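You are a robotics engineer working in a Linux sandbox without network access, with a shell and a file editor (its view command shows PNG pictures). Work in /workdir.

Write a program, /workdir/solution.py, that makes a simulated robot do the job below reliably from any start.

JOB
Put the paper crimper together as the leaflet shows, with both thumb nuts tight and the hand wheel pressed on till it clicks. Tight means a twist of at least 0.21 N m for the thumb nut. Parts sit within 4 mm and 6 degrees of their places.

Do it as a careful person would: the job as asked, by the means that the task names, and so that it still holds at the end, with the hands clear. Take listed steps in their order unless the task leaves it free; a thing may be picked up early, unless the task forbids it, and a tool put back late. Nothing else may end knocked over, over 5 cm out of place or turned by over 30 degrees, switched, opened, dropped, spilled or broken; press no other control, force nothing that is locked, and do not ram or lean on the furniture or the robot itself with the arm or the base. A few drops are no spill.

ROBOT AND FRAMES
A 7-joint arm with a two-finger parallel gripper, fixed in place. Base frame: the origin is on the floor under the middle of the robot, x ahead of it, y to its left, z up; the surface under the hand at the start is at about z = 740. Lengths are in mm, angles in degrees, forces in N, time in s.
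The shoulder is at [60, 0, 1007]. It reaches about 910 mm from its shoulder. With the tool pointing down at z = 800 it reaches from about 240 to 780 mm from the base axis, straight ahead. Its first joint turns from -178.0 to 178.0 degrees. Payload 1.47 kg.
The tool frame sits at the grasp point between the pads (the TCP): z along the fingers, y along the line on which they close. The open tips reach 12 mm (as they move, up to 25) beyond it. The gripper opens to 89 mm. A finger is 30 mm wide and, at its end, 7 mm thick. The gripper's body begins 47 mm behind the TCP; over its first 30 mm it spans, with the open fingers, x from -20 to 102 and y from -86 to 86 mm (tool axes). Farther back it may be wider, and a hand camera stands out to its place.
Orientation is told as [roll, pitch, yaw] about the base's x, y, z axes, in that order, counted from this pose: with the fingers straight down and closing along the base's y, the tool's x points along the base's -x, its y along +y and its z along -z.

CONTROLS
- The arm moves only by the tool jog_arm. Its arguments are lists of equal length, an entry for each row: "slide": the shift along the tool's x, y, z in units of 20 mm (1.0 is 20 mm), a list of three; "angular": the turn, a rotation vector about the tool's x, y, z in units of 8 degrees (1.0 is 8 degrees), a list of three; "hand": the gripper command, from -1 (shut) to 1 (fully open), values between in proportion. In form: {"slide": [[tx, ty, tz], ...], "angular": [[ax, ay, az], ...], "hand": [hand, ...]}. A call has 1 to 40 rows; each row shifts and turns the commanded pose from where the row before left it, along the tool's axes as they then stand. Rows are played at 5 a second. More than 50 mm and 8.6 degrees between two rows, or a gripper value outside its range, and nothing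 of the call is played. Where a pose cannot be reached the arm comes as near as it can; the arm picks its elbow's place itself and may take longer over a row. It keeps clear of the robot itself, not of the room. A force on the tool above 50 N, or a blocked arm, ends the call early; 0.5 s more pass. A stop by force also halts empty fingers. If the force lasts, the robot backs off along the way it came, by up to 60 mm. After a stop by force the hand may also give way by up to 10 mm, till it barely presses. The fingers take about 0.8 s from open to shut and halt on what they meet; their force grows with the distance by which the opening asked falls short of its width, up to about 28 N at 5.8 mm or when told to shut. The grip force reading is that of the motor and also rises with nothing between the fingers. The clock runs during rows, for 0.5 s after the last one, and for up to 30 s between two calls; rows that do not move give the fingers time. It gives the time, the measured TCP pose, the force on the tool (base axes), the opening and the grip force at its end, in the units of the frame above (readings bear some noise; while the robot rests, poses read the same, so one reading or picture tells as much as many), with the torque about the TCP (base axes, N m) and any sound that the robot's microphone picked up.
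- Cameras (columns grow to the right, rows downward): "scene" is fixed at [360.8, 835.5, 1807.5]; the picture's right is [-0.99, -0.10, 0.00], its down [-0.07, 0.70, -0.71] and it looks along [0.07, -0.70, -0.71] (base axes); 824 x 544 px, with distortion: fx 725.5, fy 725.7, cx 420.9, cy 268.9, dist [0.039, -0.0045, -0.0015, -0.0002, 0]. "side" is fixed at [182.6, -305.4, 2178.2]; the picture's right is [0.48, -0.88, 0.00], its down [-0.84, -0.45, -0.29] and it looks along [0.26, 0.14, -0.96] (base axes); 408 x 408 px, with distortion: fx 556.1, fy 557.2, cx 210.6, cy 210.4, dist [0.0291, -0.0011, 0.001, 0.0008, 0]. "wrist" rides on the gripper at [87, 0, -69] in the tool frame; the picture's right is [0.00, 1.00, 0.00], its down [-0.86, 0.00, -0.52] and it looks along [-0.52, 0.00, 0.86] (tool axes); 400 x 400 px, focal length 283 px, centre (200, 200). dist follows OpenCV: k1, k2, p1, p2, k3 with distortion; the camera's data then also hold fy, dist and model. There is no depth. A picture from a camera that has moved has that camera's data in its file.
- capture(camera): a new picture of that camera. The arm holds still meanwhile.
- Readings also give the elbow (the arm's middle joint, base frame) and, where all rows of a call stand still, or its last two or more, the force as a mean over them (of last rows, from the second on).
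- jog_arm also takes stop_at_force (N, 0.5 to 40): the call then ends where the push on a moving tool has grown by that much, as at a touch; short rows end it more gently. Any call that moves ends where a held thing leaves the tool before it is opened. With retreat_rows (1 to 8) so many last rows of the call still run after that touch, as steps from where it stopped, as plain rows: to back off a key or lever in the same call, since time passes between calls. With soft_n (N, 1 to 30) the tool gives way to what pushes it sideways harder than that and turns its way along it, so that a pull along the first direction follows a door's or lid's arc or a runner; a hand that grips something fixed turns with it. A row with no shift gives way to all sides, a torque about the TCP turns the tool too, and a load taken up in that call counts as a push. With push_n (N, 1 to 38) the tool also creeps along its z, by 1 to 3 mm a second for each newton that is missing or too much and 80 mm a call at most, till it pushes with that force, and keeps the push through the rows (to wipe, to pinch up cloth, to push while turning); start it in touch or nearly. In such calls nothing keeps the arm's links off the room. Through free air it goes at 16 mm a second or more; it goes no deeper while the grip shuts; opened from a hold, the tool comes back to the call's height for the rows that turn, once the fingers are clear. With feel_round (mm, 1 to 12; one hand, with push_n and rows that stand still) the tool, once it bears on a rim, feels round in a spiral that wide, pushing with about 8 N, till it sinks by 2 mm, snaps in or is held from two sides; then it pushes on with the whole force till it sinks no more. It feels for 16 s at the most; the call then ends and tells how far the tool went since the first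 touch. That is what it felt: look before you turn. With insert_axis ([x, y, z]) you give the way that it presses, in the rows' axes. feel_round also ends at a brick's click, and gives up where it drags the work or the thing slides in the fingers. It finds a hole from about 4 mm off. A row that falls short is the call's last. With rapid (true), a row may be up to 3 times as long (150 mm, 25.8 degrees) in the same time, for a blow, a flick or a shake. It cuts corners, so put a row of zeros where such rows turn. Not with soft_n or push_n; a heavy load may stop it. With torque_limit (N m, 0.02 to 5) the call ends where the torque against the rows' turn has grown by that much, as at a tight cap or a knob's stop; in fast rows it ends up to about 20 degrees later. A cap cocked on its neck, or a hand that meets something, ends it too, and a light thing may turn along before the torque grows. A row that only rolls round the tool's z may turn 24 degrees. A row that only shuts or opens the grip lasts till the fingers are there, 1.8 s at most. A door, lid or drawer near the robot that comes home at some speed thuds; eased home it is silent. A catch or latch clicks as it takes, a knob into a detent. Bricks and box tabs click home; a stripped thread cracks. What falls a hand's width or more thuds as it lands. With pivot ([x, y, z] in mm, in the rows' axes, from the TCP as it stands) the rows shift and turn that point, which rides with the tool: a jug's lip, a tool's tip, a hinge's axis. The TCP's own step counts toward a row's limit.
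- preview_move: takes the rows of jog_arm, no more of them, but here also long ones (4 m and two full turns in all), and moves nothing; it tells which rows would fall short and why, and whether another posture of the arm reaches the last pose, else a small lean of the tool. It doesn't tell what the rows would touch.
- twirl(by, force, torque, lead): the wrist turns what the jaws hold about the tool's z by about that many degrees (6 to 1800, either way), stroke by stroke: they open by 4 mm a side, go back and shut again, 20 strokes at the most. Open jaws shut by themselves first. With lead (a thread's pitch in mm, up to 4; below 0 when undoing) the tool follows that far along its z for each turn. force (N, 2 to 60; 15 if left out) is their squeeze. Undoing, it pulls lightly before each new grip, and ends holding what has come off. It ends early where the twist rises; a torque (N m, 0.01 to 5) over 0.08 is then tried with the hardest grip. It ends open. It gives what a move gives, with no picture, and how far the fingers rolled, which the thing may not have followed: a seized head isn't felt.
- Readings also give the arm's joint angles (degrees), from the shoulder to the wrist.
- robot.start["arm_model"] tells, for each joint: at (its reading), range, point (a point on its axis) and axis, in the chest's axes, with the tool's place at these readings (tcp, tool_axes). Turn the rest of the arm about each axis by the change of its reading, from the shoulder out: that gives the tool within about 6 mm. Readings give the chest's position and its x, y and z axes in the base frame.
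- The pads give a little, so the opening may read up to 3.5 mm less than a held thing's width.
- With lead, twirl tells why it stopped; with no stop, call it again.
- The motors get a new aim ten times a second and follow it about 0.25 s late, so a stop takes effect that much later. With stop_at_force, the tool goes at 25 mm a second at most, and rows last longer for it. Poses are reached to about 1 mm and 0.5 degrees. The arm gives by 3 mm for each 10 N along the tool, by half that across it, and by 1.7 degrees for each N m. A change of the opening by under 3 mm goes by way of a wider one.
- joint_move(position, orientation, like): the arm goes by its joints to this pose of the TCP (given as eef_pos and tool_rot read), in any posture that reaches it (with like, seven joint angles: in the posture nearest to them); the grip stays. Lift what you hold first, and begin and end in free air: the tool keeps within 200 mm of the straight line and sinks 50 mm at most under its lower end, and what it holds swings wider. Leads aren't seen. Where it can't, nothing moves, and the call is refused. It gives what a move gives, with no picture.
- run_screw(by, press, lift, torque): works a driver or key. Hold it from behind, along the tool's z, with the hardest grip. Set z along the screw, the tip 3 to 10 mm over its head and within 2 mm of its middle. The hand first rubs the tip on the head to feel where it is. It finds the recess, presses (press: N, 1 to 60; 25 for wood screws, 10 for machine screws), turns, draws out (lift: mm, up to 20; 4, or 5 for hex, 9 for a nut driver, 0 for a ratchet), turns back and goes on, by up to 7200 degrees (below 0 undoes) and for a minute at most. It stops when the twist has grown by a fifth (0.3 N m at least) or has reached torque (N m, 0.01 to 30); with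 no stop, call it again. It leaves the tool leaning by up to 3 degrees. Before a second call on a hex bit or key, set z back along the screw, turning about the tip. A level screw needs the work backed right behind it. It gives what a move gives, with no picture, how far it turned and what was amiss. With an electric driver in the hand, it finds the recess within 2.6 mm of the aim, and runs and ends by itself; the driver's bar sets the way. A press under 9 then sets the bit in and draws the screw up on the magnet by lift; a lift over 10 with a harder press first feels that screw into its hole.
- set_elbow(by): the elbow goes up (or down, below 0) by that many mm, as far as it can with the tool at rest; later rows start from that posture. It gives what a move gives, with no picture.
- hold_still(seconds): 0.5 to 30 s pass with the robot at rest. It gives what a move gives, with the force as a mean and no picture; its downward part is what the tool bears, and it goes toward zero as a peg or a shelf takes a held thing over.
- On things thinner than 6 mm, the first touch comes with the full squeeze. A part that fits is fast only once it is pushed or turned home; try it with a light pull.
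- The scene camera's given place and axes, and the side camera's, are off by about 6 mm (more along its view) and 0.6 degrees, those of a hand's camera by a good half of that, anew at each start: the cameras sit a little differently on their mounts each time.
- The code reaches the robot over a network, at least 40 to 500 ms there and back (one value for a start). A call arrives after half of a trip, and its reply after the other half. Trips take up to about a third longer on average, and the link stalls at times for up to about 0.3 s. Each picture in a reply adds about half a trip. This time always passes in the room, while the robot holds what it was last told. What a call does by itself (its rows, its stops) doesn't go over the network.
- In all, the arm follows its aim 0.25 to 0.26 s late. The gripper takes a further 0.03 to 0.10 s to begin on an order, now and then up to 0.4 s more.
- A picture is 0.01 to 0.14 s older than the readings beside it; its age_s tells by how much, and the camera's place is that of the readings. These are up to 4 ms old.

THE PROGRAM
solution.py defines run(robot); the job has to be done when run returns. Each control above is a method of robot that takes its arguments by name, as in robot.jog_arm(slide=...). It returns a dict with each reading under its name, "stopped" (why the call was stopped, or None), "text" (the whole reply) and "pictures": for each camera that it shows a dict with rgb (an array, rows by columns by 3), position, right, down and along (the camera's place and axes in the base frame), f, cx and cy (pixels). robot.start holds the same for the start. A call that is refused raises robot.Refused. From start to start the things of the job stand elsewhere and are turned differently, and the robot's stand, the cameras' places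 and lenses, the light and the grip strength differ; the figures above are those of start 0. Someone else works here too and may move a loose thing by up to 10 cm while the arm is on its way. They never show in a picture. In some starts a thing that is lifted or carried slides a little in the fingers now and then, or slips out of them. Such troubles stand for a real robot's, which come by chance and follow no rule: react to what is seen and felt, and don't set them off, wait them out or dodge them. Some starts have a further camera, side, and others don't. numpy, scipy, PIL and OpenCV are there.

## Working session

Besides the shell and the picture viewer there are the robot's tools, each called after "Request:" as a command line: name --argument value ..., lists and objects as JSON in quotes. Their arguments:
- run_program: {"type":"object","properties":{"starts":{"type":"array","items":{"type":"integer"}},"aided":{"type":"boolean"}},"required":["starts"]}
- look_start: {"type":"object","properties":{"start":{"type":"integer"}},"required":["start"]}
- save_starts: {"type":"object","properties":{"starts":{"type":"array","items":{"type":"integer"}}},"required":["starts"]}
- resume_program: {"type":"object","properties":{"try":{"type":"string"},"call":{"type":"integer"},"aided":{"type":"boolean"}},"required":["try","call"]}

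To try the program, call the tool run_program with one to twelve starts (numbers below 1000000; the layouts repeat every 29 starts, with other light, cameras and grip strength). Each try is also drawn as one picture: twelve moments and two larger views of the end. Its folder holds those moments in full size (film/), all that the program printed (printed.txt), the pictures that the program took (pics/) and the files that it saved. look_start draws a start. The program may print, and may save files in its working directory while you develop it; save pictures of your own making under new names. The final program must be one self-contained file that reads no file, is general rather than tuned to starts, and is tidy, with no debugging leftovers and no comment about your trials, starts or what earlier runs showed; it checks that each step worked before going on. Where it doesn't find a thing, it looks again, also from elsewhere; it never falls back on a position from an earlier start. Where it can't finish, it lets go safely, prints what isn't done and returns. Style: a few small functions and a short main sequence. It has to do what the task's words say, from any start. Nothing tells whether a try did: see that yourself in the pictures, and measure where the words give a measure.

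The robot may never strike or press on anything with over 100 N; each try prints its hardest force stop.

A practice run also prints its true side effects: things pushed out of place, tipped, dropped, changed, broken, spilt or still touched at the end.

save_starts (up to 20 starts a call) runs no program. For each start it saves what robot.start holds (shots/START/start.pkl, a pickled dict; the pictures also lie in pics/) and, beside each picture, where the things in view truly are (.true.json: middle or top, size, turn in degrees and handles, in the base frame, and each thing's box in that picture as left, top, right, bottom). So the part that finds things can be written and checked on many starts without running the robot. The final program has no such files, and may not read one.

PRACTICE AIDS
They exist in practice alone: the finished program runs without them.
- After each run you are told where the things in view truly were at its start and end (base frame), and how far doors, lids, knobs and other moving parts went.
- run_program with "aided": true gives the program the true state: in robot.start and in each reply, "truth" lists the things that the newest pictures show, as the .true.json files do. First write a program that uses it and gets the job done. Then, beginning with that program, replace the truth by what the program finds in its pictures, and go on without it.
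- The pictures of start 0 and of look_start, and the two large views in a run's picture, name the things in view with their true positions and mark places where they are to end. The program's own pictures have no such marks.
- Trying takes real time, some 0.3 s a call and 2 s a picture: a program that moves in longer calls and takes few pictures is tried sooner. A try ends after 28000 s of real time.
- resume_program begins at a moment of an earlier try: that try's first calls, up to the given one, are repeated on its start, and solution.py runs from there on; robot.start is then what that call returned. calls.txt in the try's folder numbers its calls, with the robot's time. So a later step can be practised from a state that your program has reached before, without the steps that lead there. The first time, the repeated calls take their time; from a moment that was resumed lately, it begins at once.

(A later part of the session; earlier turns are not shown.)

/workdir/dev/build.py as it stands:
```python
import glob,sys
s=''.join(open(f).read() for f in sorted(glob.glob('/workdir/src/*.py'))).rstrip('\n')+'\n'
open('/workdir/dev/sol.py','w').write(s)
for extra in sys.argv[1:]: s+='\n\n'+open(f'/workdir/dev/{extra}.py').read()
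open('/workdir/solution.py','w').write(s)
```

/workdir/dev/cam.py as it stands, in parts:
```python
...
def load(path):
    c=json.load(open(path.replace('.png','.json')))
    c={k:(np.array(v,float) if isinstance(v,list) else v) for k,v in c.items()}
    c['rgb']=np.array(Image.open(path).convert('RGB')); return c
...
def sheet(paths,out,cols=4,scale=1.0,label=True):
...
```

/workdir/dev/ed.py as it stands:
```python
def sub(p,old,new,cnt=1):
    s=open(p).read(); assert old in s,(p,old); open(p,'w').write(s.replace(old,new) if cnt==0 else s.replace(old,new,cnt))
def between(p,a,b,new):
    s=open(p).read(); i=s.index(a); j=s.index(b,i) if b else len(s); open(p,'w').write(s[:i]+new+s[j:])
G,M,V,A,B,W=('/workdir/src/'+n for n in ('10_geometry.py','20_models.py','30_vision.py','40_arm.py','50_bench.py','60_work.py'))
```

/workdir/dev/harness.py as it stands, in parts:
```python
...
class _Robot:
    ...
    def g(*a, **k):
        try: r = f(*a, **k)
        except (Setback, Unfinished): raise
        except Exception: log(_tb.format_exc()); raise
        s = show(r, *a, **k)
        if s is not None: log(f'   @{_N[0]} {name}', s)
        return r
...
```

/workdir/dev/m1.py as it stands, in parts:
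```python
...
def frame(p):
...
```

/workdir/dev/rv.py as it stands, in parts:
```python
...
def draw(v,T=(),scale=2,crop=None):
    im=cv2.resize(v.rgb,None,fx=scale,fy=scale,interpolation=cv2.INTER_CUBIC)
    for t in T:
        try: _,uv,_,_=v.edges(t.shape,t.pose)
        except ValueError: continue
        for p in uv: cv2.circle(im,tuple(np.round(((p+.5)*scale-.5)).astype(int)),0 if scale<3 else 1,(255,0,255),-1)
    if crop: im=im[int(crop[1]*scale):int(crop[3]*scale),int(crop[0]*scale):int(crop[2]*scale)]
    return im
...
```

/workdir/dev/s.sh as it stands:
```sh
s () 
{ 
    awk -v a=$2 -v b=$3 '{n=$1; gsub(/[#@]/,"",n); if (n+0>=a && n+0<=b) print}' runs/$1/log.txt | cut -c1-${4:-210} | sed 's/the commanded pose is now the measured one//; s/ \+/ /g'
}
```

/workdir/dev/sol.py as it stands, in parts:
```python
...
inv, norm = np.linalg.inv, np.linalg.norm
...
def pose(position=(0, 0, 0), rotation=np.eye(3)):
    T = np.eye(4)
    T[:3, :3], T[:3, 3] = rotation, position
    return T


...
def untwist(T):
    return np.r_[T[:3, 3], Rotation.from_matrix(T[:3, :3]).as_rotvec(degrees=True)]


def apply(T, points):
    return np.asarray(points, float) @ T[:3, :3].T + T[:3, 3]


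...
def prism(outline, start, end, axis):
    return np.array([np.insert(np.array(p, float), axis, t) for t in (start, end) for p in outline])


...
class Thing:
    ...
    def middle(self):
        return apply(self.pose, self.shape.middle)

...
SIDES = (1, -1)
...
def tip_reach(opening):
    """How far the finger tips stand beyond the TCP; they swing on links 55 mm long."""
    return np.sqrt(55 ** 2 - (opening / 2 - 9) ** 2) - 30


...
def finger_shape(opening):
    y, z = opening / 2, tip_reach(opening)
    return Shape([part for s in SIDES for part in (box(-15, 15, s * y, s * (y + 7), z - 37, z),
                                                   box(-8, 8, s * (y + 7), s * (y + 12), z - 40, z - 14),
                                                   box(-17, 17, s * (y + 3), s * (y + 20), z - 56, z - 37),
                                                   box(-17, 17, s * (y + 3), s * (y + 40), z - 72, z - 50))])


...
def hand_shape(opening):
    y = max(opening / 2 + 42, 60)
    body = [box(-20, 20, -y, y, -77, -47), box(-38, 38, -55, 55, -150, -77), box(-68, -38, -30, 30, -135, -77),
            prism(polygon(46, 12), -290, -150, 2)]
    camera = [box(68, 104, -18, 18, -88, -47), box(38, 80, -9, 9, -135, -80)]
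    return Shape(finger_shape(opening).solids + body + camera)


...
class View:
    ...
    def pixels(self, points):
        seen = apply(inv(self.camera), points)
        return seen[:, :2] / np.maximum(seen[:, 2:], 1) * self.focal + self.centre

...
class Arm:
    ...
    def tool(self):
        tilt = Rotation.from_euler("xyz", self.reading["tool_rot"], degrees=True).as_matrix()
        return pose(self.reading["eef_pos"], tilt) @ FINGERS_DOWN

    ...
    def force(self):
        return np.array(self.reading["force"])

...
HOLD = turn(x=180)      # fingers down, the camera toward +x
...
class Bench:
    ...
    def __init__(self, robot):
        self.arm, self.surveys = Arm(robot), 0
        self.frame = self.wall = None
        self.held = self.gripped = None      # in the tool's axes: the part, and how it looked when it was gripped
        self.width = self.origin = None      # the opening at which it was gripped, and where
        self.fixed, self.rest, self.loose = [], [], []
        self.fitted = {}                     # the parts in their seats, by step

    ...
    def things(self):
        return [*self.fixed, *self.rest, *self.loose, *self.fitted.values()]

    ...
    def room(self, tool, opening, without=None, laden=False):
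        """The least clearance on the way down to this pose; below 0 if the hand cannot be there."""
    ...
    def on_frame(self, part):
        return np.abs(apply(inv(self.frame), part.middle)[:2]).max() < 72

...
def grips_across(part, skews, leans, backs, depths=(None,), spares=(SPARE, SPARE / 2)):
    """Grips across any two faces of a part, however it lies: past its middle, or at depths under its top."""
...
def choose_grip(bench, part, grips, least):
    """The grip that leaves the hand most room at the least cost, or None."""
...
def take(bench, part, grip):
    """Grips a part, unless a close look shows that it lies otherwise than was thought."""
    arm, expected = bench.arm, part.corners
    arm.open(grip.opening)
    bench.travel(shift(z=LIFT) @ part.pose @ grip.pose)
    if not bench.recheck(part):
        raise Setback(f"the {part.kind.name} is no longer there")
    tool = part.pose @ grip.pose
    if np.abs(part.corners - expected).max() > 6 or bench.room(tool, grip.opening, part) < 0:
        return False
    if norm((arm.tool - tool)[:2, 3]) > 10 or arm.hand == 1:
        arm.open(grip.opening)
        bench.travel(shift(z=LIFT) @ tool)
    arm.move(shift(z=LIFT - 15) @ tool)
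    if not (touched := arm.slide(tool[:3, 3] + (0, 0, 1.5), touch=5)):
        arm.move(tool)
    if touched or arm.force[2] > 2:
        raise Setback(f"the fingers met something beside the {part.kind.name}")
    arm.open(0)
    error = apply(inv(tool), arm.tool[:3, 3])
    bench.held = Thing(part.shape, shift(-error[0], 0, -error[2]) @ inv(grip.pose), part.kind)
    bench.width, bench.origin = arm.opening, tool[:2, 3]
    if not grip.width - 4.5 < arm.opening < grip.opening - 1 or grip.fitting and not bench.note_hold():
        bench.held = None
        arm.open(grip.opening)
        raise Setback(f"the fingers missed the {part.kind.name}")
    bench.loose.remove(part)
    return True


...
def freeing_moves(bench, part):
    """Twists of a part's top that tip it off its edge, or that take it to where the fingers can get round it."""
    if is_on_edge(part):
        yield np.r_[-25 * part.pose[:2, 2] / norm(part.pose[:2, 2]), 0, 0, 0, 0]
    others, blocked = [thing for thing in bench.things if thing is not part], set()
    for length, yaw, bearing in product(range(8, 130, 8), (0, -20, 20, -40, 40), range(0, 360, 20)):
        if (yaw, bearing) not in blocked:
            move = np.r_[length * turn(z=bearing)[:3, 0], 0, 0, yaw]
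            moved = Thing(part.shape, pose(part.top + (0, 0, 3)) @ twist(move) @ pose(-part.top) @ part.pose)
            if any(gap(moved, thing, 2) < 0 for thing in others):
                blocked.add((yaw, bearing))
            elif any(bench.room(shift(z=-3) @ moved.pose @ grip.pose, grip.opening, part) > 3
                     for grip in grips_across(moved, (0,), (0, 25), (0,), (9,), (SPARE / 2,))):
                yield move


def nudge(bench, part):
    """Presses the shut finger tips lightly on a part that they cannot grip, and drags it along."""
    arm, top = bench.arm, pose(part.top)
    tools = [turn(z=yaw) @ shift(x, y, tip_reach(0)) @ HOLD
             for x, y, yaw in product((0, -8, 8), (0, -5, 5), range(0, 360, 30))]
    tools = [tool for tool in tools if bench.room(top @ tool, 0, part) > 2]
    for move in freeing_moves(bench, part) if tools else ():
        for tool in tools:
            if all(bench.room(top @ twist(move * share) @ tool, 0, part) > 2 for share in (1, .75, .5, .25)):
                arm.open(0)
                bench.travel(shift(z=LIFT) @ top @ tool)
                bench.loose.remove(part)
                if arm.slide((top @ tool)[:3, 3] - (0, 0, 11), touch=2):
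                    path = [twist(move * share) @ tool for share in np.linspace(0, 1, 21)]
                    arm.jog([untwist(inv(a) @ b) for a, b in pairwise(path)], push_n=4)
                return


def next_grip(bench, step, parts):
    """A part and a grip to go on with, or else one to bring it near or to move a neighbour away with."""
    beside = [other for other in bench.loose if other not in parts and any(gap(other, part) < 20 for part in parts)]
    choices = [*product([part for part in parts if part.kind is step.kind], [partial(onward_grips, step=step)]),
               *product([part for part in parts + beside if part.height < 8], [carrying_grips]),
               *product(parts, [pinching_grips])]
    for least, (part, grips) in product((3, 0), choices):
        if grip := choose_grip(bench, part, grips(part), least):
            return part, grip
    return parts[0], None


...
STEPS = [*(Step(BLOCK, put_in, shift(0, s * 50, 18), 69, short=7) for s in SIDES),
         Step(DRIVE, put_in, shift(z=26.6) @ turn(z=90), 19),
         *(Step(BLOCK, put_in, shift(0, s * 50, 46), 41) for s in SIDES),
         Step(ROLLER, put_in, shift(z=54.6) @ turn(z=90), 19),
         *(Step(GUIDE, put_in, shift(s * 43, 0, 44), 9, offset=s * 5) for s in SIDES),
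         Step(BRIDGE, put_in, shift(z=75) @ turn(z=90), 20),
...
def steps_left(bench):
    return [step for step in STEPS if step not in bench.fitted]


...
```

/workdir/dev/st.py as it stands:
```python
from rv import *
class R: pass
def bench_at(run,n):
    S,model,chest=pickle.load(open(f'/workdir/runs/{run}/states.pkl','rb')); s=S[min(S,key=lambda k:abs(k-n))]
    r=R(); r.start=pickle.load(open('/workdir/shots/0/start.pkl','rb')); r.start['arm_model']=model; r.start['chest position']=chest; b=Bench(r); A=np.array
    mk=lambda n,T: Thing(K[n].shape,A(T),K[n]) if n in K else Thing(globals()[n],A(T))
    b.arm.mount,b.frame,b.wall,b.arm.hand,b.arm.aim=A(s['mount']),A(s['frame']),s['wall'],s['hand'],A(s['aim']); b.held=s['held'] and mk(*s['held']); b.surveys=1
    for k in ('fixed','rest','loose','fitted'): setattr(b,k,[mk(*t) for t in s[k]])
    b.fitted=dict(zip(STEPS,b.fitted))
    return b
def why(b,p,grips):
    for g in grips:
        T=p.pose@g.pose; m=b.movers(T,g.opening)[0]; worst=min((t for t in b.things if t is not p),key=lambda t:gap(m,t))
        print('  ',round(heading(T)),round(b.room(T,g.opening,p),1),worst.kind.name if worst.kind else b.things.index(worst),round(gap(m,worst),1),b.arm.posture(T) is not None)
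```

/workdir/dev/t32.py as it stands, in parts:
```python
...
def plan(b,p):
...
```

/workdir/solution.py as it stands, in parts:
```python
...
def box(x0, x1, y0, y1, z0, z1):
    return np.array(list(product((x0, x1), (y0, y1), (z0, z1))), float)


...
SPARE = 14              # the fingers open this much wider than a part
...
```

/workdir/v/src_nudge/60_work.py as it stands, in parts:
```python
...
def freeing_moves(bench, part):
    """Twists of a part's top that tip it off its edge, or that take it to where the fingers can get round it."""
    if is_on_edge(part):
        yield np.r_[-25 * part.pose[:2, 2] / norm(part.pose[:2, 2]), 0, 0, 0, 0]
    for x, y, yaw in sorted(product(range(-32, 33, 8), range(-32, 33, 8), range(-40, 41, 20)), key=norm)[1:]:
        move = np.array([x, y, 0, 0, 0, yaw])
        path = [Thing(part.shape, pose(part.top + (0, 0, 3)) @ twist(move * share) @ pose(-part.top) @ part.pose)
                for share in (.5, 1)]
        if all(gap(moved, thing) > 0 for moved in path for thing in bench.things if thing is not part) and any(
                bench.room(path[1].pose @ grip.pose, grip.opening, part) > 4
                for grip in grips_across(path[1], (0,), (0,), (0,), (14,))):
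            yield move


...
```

```bash
cd /workdir; for n in 512 457 458 454 541; do echo == $n; grep -E "SETBACK|DROPPED|TIPOVER" runs/031_start$n/log.txt | grep -v "no clear way" | sed 's/^ *@[0-9]* //; s/ \+/ /g' | cut -c1-110 | uniq -c | tail -14; done
```

```text
== 512
      1 DROPPED bearing block at [ 5. 25.] from 16
      1 !!!!! SETBACK dev drop
      1 !!!!! SETBACK the bearing block is no longer there
      1 !!!!! SETBACK the bearing block has not come up
      1 DROPPED bearing block at [14. 16.] from 36
      1 !!!!! SETBACK dev drop
     11 !!!!! SETBACK the fingers met something beside the bearing block
== 457
      1 DROPPED bearing block at [ 12. -21.] from 20
      1 !!!!! SETBACK dev drop
     13 !!!!! SETBACK the fingers met something beside the bearing block
== 458
      1 DROPPED bearing block at [ 14. -18.] from 32
      1 !!!!! SETBACK dev drop
      1 !!!!! SETBACK the bearing block is no longer there
     12 !!!!! SETBACK the fingers met something beside the bearing block
== 454
      1 DROPPED bearing block at [-4. 1.] from 16
      1 !!!!! SETBACK dev drop
      1 DROPPED bearing block at [-5. 12.] from 16
      1 !!!!! SETBACK dev drop
      1 !!!!! SETBACK the held thing left the tool; the commanded pose is now the measured one
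      1 DROPPED thumb nut at [ 87. -16.] from 26
      1 !!!!! SETBACK dev drop
     13 !!!!! SETBACK the fingers met something beside the thumb nut
== 541
      1 !!!!! SETBACK no thumb nut is to be seen
      1 nudge TIPOVER thumb nut False [ 81. -21. 0. 0. -0. 11.]
      1 !!!!! SETBACK the thumb nut could not be gripped
      1 nudge TIPOVER thumb nut False [ 80. -21. 0. 0. -0. 18.]
      1 !!!!! SETBACK the thumb nut could not be gripped
      1 nudge TIPOVER thumb nut False [ 80. -21. 0. 0. -0. -6.]
      1 !!!!! SETBACK the thumb nut could not be gripped
      1 nudge TIPOVER thumb nut False [ 81. -21. 0. 0. -0. 20.]
      1 !!!!! SETBACK the thumb nut could not be gripped
      1 nudge TIPOVER thumb nut False [ 80. -21. 0. 0. -0. 14.]
      1 !!!!! SETBACK the thumb nut could not be gripped
      1 !!!!! SETBACK the thumb nut is no longer there
      1 nudge TIPOVER thumb nut False [ 81. -21. 0. 0. -0. 10.]
      1 !!!!! SETBACK the thumb nut could not be gripped
```

```bash
cd /workdir && . dev/s.sh; for n in 512 457 458; do echo == $n; k=$(grep "fingers met" runs/031_start$n/log.txt | sed -n 2p | sed 's/^ *@\([0-9]*\).*/\1/'); s 031_start$n $((k-6)) $k 200 | grep -v note_parts | tail -9; done
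```

```text
== 512
#193 t401 joint err [-0.2 0.2 0.4] -> [593.2, 56.3, 926.4] [0.0, 31.0, -180.0] F[0.1, -0.3, 0.2] w88.6 
 @194 recheck True bearing block [632.1 55.9 749.8 0.1 0.9 93.2] up 1 TRUE err [-0.1 -0.2 0.2] tilt 0
#195 t403 jog_a 1x[0. 0. 0.] w25 -> [593.4, 56.1, 926.4] [0.1, 31.0, -179.9] F[0.4, 0.8, 0.0] w25.0 
#196 t405 joint err [ 0.1 -0.3 0.3] -> [623.5, 45.8, 888.5] [13.1, 8.8, -133.3] F[0.3, 0.2, 0.5] w25.0 
#197 t407 joint err [-0.3 -0.3 0.2] -> [631.9, 55.9, 851.2] [-0.2, -0.2, -86.9] F[0.7, 0.1, 0.5] w25.0 
#198 t408 joint err [ 0.3 0.3 -0.2] -> [632.5, 56.5, 835.8] [-0.2, -0.2, -87.0] F[0.1, -0.4, -0.5] w25.0 
#199 t410 jog_a 10x[-0. 0.1 38.5] w25 {'stop_at_force': 5} -> [631.7, 57.0, 805.2] [-0.2, -0.2, -87.0] F[-0.8, 0.4, 0.1] w25.0 stopped in row 10: the force on the tool changed by as much as was aske
 @199 !!!!! SETBACK the fingers met something beside the bearing block
== 457
#106 t285 joint err [0.2 0.1 0.3] -> [641.9, -130.6, 896.3] [0.0, 31.2, 180.0] F[-0.6, -0.4, 0.5] w88.6 
 @107 recheck True bearing block [ 679.6 -130.3 749.7 0.6 -0.5 89.9] up 1 TRUE err [ 0.3 -0.6 0.3] tilt 0
#108 t288 jog_a 1x[0. 0. 0.] w32 -> [641.7, -130.7, 896.1] [0.0, 31.2, 180.0] F[0.1, -0.4, -0.2] w31.8 
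#109 t291 joint err [-0.2 0.2 0.4] -> [680.5, -110.5, 872.8] [-15.2, 8.5, 136.2] F[1.3, 0.0, 0.4] w31.8 
#110 t293 joint err [-0.3 0.3 -0.2] -> [679.7, -130.7, 850.6] [0.7, -0.8, 89.8] F[0.2, 0.6, 0.2] w31.8 
#111 t294 joint err [ 0.3 -0.3 -0.1] -> [680.3, -131.3, 835.7] [0.6, -0.8, 89.9] F[-0.3, 0.4, -1.5] w31.8 
#112 t297 jog_a 10x[ 0.6 -0.4 38.5] w32 {'stop_at_force': 5} -> [679.8, -132.3, 803.5] [0.7, -0.8, 89.9] F[-1.2, -0.6, -0.6] w31.8 stopped in row 10: the force on the tool changed by as much as was as
 @112 !!!!! SETBACK the fingers met something beside the bearing block
== 458
#88 t238 jog_a 1x[0. 0. 0.] w89 -> [652.1, -30.6, 850.7] [-0.4, 0.1, 91.1] F[0.0, -0.8, -0.1] w88.9 
#89 t241 joint err [-0.1 -0. 0.5] -> [613.3, -30.7, 926.5] [0.1, 31.1, 179.9] F[-0.3, -0.8, 0.5] w88.9 
 @90 recheck True bearing block [652. -30.8 749.6 -0.4 0.2 90.9] up 1 TRUE err [ 0.1 -0.2 0.4] tilt 0
#91 t244 jog_a 1x[0. 0. 0.] w22 -> [613.4, -30.6, 926.3] [0.0, 31.1, 179.9] F[-0.4, 0.7, -1.2] w22.0 
#92 t247 joint err [ 0.1 -0.1 -0. ] -> [651.8, -30.9, 850.6] [-0.4, -0.1, 90.8] F[-0.1, -0.7, 0.3] w22.0 
#93 t248 joint err [-0.2 0.2 -0.4] -> [651.5, -30.6, 835.2] [-0.4, -0.1, 90.9] F[0.0, 0.0, 0.1] w22.0 
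#94 t250 jog_a 10x[ 0. 0.3 38.5] w22 {'stop_at_force': 5} -> [652.1, -31.6, 802.0] [-0.4, -0.1, 90.9] F[2.5, -0.5, -1.0] w21.8 stopped in row 10: the force on the tool changed by as much as was aske
 @94 !!!!! SETBACK the fingers met something beside the bearing block
```

```bash
cd /workdir && . dev/s.sh; n=454; k=$(grep "fingers met" runs/031_start$n/log.txt | sed -n 2p | sed 's/^ *@\([0-9]*\).*/\1/'); s 031_start$n $((k-8)) $k 220 | grep -v "> None" | tail -12; echo $k; cd dev; cat > t36.py <<'E'
from st import *
import cam,sys
ims=[]
for run,n in (('031_start454',int(sys.argv[1])),('031_start541',9999)):
    V=load(run); ns=sorted(V); i=min(range(len(ns)),key=lambda i:abs(ns[i]-n))
    for m in ns[i-3:i+1]: ims.append(draw(V[m],things(V[m])[-3:],1).copy())
cam.sheet(ims,'/workdir/v/a.png',4,1,False)
V=load('031_start457'); ims=[]
for w in (32,88):
    v=min(V.values(),key=lambda v:abs(v.opening-w)); im=draw(v,(),2).copy()
    for s in finger_shape(round(v.opening)).solids[:2]+finger_shape(round(v.opening)).solids[4:6]:
        uv=(v.pixels(apply(v.tool,s))*2).round().astype(np.int32); cv2.polylines(im,[cv2.convexHull(uv)],True,(255,0,255),1)
    ims.append(cv2.convertScaleAbs(im[380:],alpha=2.2))
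cam.sheet(ims,'/workdir/v/b.png',2,1,False)
E
python t36.py $k
```

```text
#419 t941 joint err [0.2 0. 0. ] -> [680.7, 34.4, 910.0] [0.2, 0.0, -55.1] F[1.2, 0.2, 0.3] w88.7 
 @420 note_parts wheel[ 706 -226]0.70 nut[710 2]0.71F MISSING []
 @420 choose_grip thumb nut [709.6 10. 753.3 90. 0. 4.4] of 2610 -> (array([711.2, -10.4, 775.5, 0. , -0. , 94.4]), 27, 0.2)
#421 t973 jog_a 1x[0. 0. 0.] w41 -> [680.6, 34.5, 910.1] [0.2, 0.0, -55.2] F[0.6, 0.2, 0.6] w40.2 
#422 t975 joint err [ 0. -0.5 0.2] -> [692.8, 20.0, 885.2] [0.2, 0.3, -125.5] F[0.0, -0.3, -0.1] w40.2 
#423 t977 joint err [ 0.5 -0.3 0.1] -> [703.4, 4.9, 858.2] [-0.2, 0.0, 164.6] F[0.0, 0.0, -0.2] w40.2 
#424 t979 joint err [0.3 0.1 0.3] -> [711.5, -10.3, 830.8] [0.0, -0.2, 94.3] F[-0.4, 0.4, 0.5] w40.2 
 @425 recheck True thumb nut [709.8 9.9 753.3 90. 0. 3.6] up -0 TRUE err [-0.3 -0.3 -0.3] tilt 90
#426 t981 joint err [ 0.1 -0.4 0.3] -> [711.2, -11.0, 815.8] [0.0, -0.2, 93.9] F[0.1, -0.5, -0.4] w40.2 
#427 t983 jog_a 10x[ 0. -0. 38.5] w41 {'stop_at_force': 5} -> [711.2, -11.4, 792.1] [0.5, -0.3, 94.0] F[4.1, -1.6, -0.1] w39.9 stopped in row 8: the force on the tool changed by as much as was asked 
 @427 !!!!! SETBACK the fingers met something beside the thumb nut
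427
```

View /workdir/v/a.png

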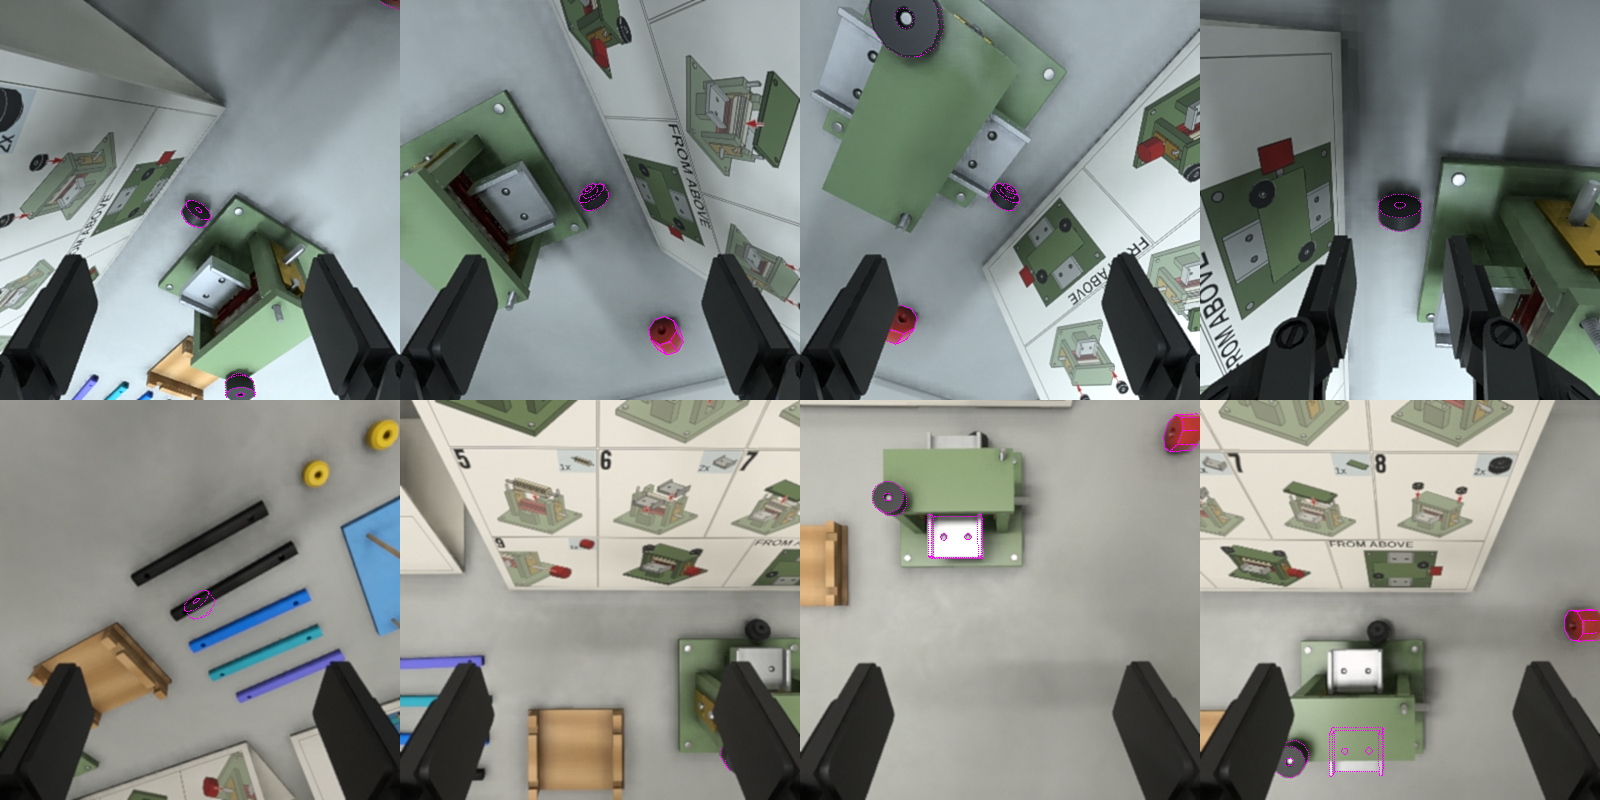

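View /workdir/v/b.png

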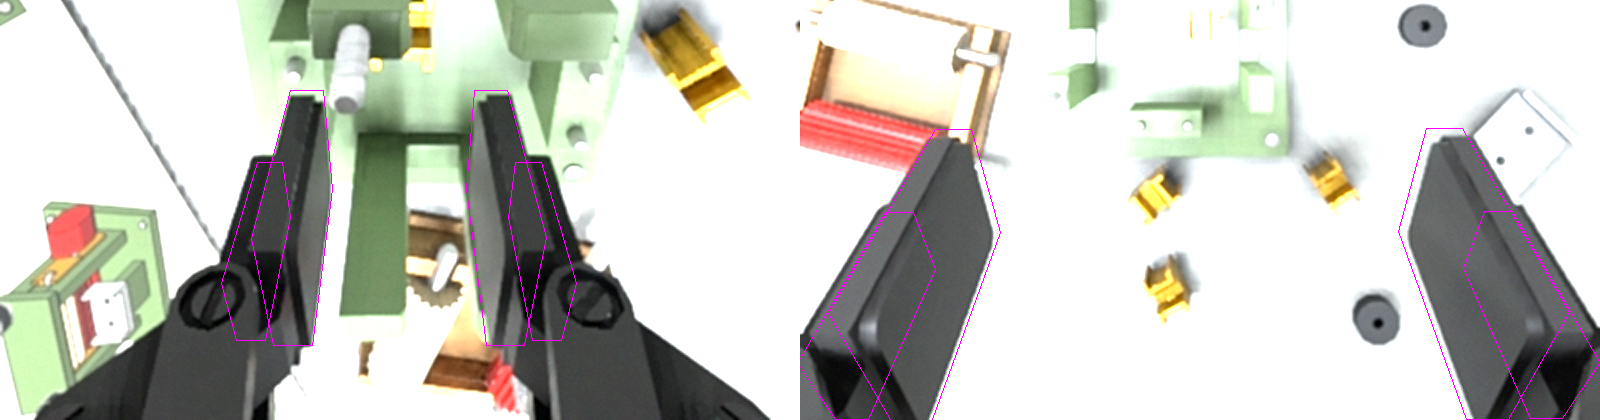

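```bash
cd /workdir && python - <<'E'
import sys; sys.path.insert(0,'dev')
from ed import *
sub(M,'''    y = max(opening / 2 + 42, 60)
    body =''','''    y, z = opening / 2 + 7, tip_reach(opening)
    backs = [prism([(s * y, z), (s * (y + 12), z - 37), (s * y, z - 37)], -15, 15, 0) for s in SIDES]
    y = max(y + 35, 60)
    body =''')
sub(M,"finger_shape(opening).solids + body + camera","finger_shape(opening).solids + backs + body + camera")
sub(B,'''        self.fixed, self.rest, self.loose = [], [], []
''','''        self.caution = 0                     # the further room that a grip needs after the fingers met something
        self.fixed, self.rest, self.loose = [], [], []
''')
sub(W,'''    if touched or arm.force[2] > 2:
''','''    if touched or arm.force[2] > 2:
        bench.caution += 2
''')
sub(W,'''    bench.width, bench.origin = arm.opening, tool[:2, 3]
''','''    bench.width, bench.origin, bench.caution = arm.opening, tool[:2, 3], 0
''')
sub(W,"choose_grip(bench, part, grips(part), least):","choose_grip(bench, part, grips(part), least + bench.caution):")
sub(W,'''    arm, top = bench.arm, pose(part.top)
''','''    arm, top, bench.caution = bench.arm, pose(part.top), 0
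''')
sub(W,"grip.opening, part) > 3\n                     for grip in grips_across(moved","grip.opening, part) > 4\n                     for grip in grips_across(moved")
E
python dev/build.py harness nook; cd dev; cat > t37.py <<'E'
from t32 import *
for run,n,k in (('031_start512',194,1),('031_start457',107,0),('031_start458',90,0),('031_start454',425,10),('031_start541',600,10)):
    b=bench_at(run,n); step=steps_left(b)[0]; P=[t for t in b.loose if b.on_frame(t)] or [t for t in b.loose if t.kind is step.kind]
    if not P: print(run,'none'); continue
    p=P[0]; t=time.time(); _,g=next_grip(b,step,[p])
    print(run,untwist(inv(b.frame)@p.pose).round(),g and (untwist(inv(b.frame)@p.pose@g.pose@HOLD).round(),round(g.opening),round(b.room(p.pose@g.pose,g.opening,p),1)),f'{time.time()-t:.0f}s',plan(b,p),flush=True)
E
cat > t38.py <<'E'
from st import *
import sol, sol_old, time
runs=sorted(glob.glob('/workdir/runs/024_*')+glob.glob('/workdir/runs/025_*')+glob.glob('/workdir/runs/020_*')+glob.glob('/workdir/runs/031_start45[5-8]')+glob.glob('/workdir/runs/015_start13[0-9]')); T0=time.time(); seen=set(); N=D=0
new=sol.hand_shape
for d in runs:
    run=d.split('/')[-1]; lay=int(run.split('start')[1])%29
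    if lay in seen or time.time()-T0>500: continue
    seen.add(lay); b=bench_at(run,19)
    if len(b.loose)<12: print(run,'only',len(b.loose))
    for step in STEPS:
        parts=sorted((p for p in b.loose if p.kind is step.kind),key=lambda p:norm(p.middle))
        if not parts: continue
        r=[]
        for h in (sol_old.hand_shape,new):
            sol.hand_shape=h; p,g=next_grip(b,step,parts); r.append(g and (p.middle[:2].round().tolist(),g.fitting,round(g.cost),round(b.room(p.pose@g.pose,g.opening,p))))
        N+=1
        if not r[1] or r[0][:2]!=r[1][:2] or r[1][3]<4: D+=1; print(run,step.kind.name,r,flush=True)
        b.loose.remove(p if p in parts else parts[0]); b.fitted[step]=Thing(step.kind.shape,b.frame@step.seat,step.kind)
print(len(seen),N,D)
E
python t37.py > ../v/c1.txt 2>&1 & python t38.py > ../v/c2.txt 2>&1; wait; cat ../v/c1.txt ../v/c2.txt
```

```text
031_start512 [14. 16. 10. -1.  1. 93.] None 27s OK tools 18 move#1 [-8.  0.  0.  0.  0.  0.] tool [ 0.  0. 24. -0. -0. 90.] 2s
031_start457 [ 12. -21.  10.   1.   0.  90.] (array([ 12., -21.,  56.,   0.,   0.,  90.]), 22, 0.6) 23s OK tools 16 move#1 [-6.  5.  0.  0.  0.  0.] tool [ 0.  0. 24. -0. -0. 90.] 1s
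031_start458 [-16. -21.  10.  -0.  -0.  91.] None 21s OK tools 11 move#1 [16.  0.  0.  0.  0.  0.] tool [  0.   0.  24.  -0.   0. -90.] 3s
031_start454 [ 92. -30.  13.  90.   3.   3.] (array([ 93., -51.,  35.,  -0.,   0., -86.]), 41, 0.3) 30s NONE tools 65 moves 0 4s
031_start541 none
015_start139 thumb nut [([765.0, -41.0], False, 19, 4), ([765.0, -41.0], False, 15, 3)]
020_start254 bearing block [([576.0, -102.0], True, 0, 4), ([584.0, -210.0], True, 0, 10)]
020_start254 bearing block [([576.0, -102.0], True, 0, 4), ([576.0, -102.0], False, 19, 9)]
020_start254 hand wheel [([884.0, -291.0], False, 24, 3), ([884.0, -291.0], False, 24, 3)]
020_start260 thumb nut [([716.0, -113.0], False, 9, 3), ([716.0, -113.0], False, 9, 3)]
27 324 5
```

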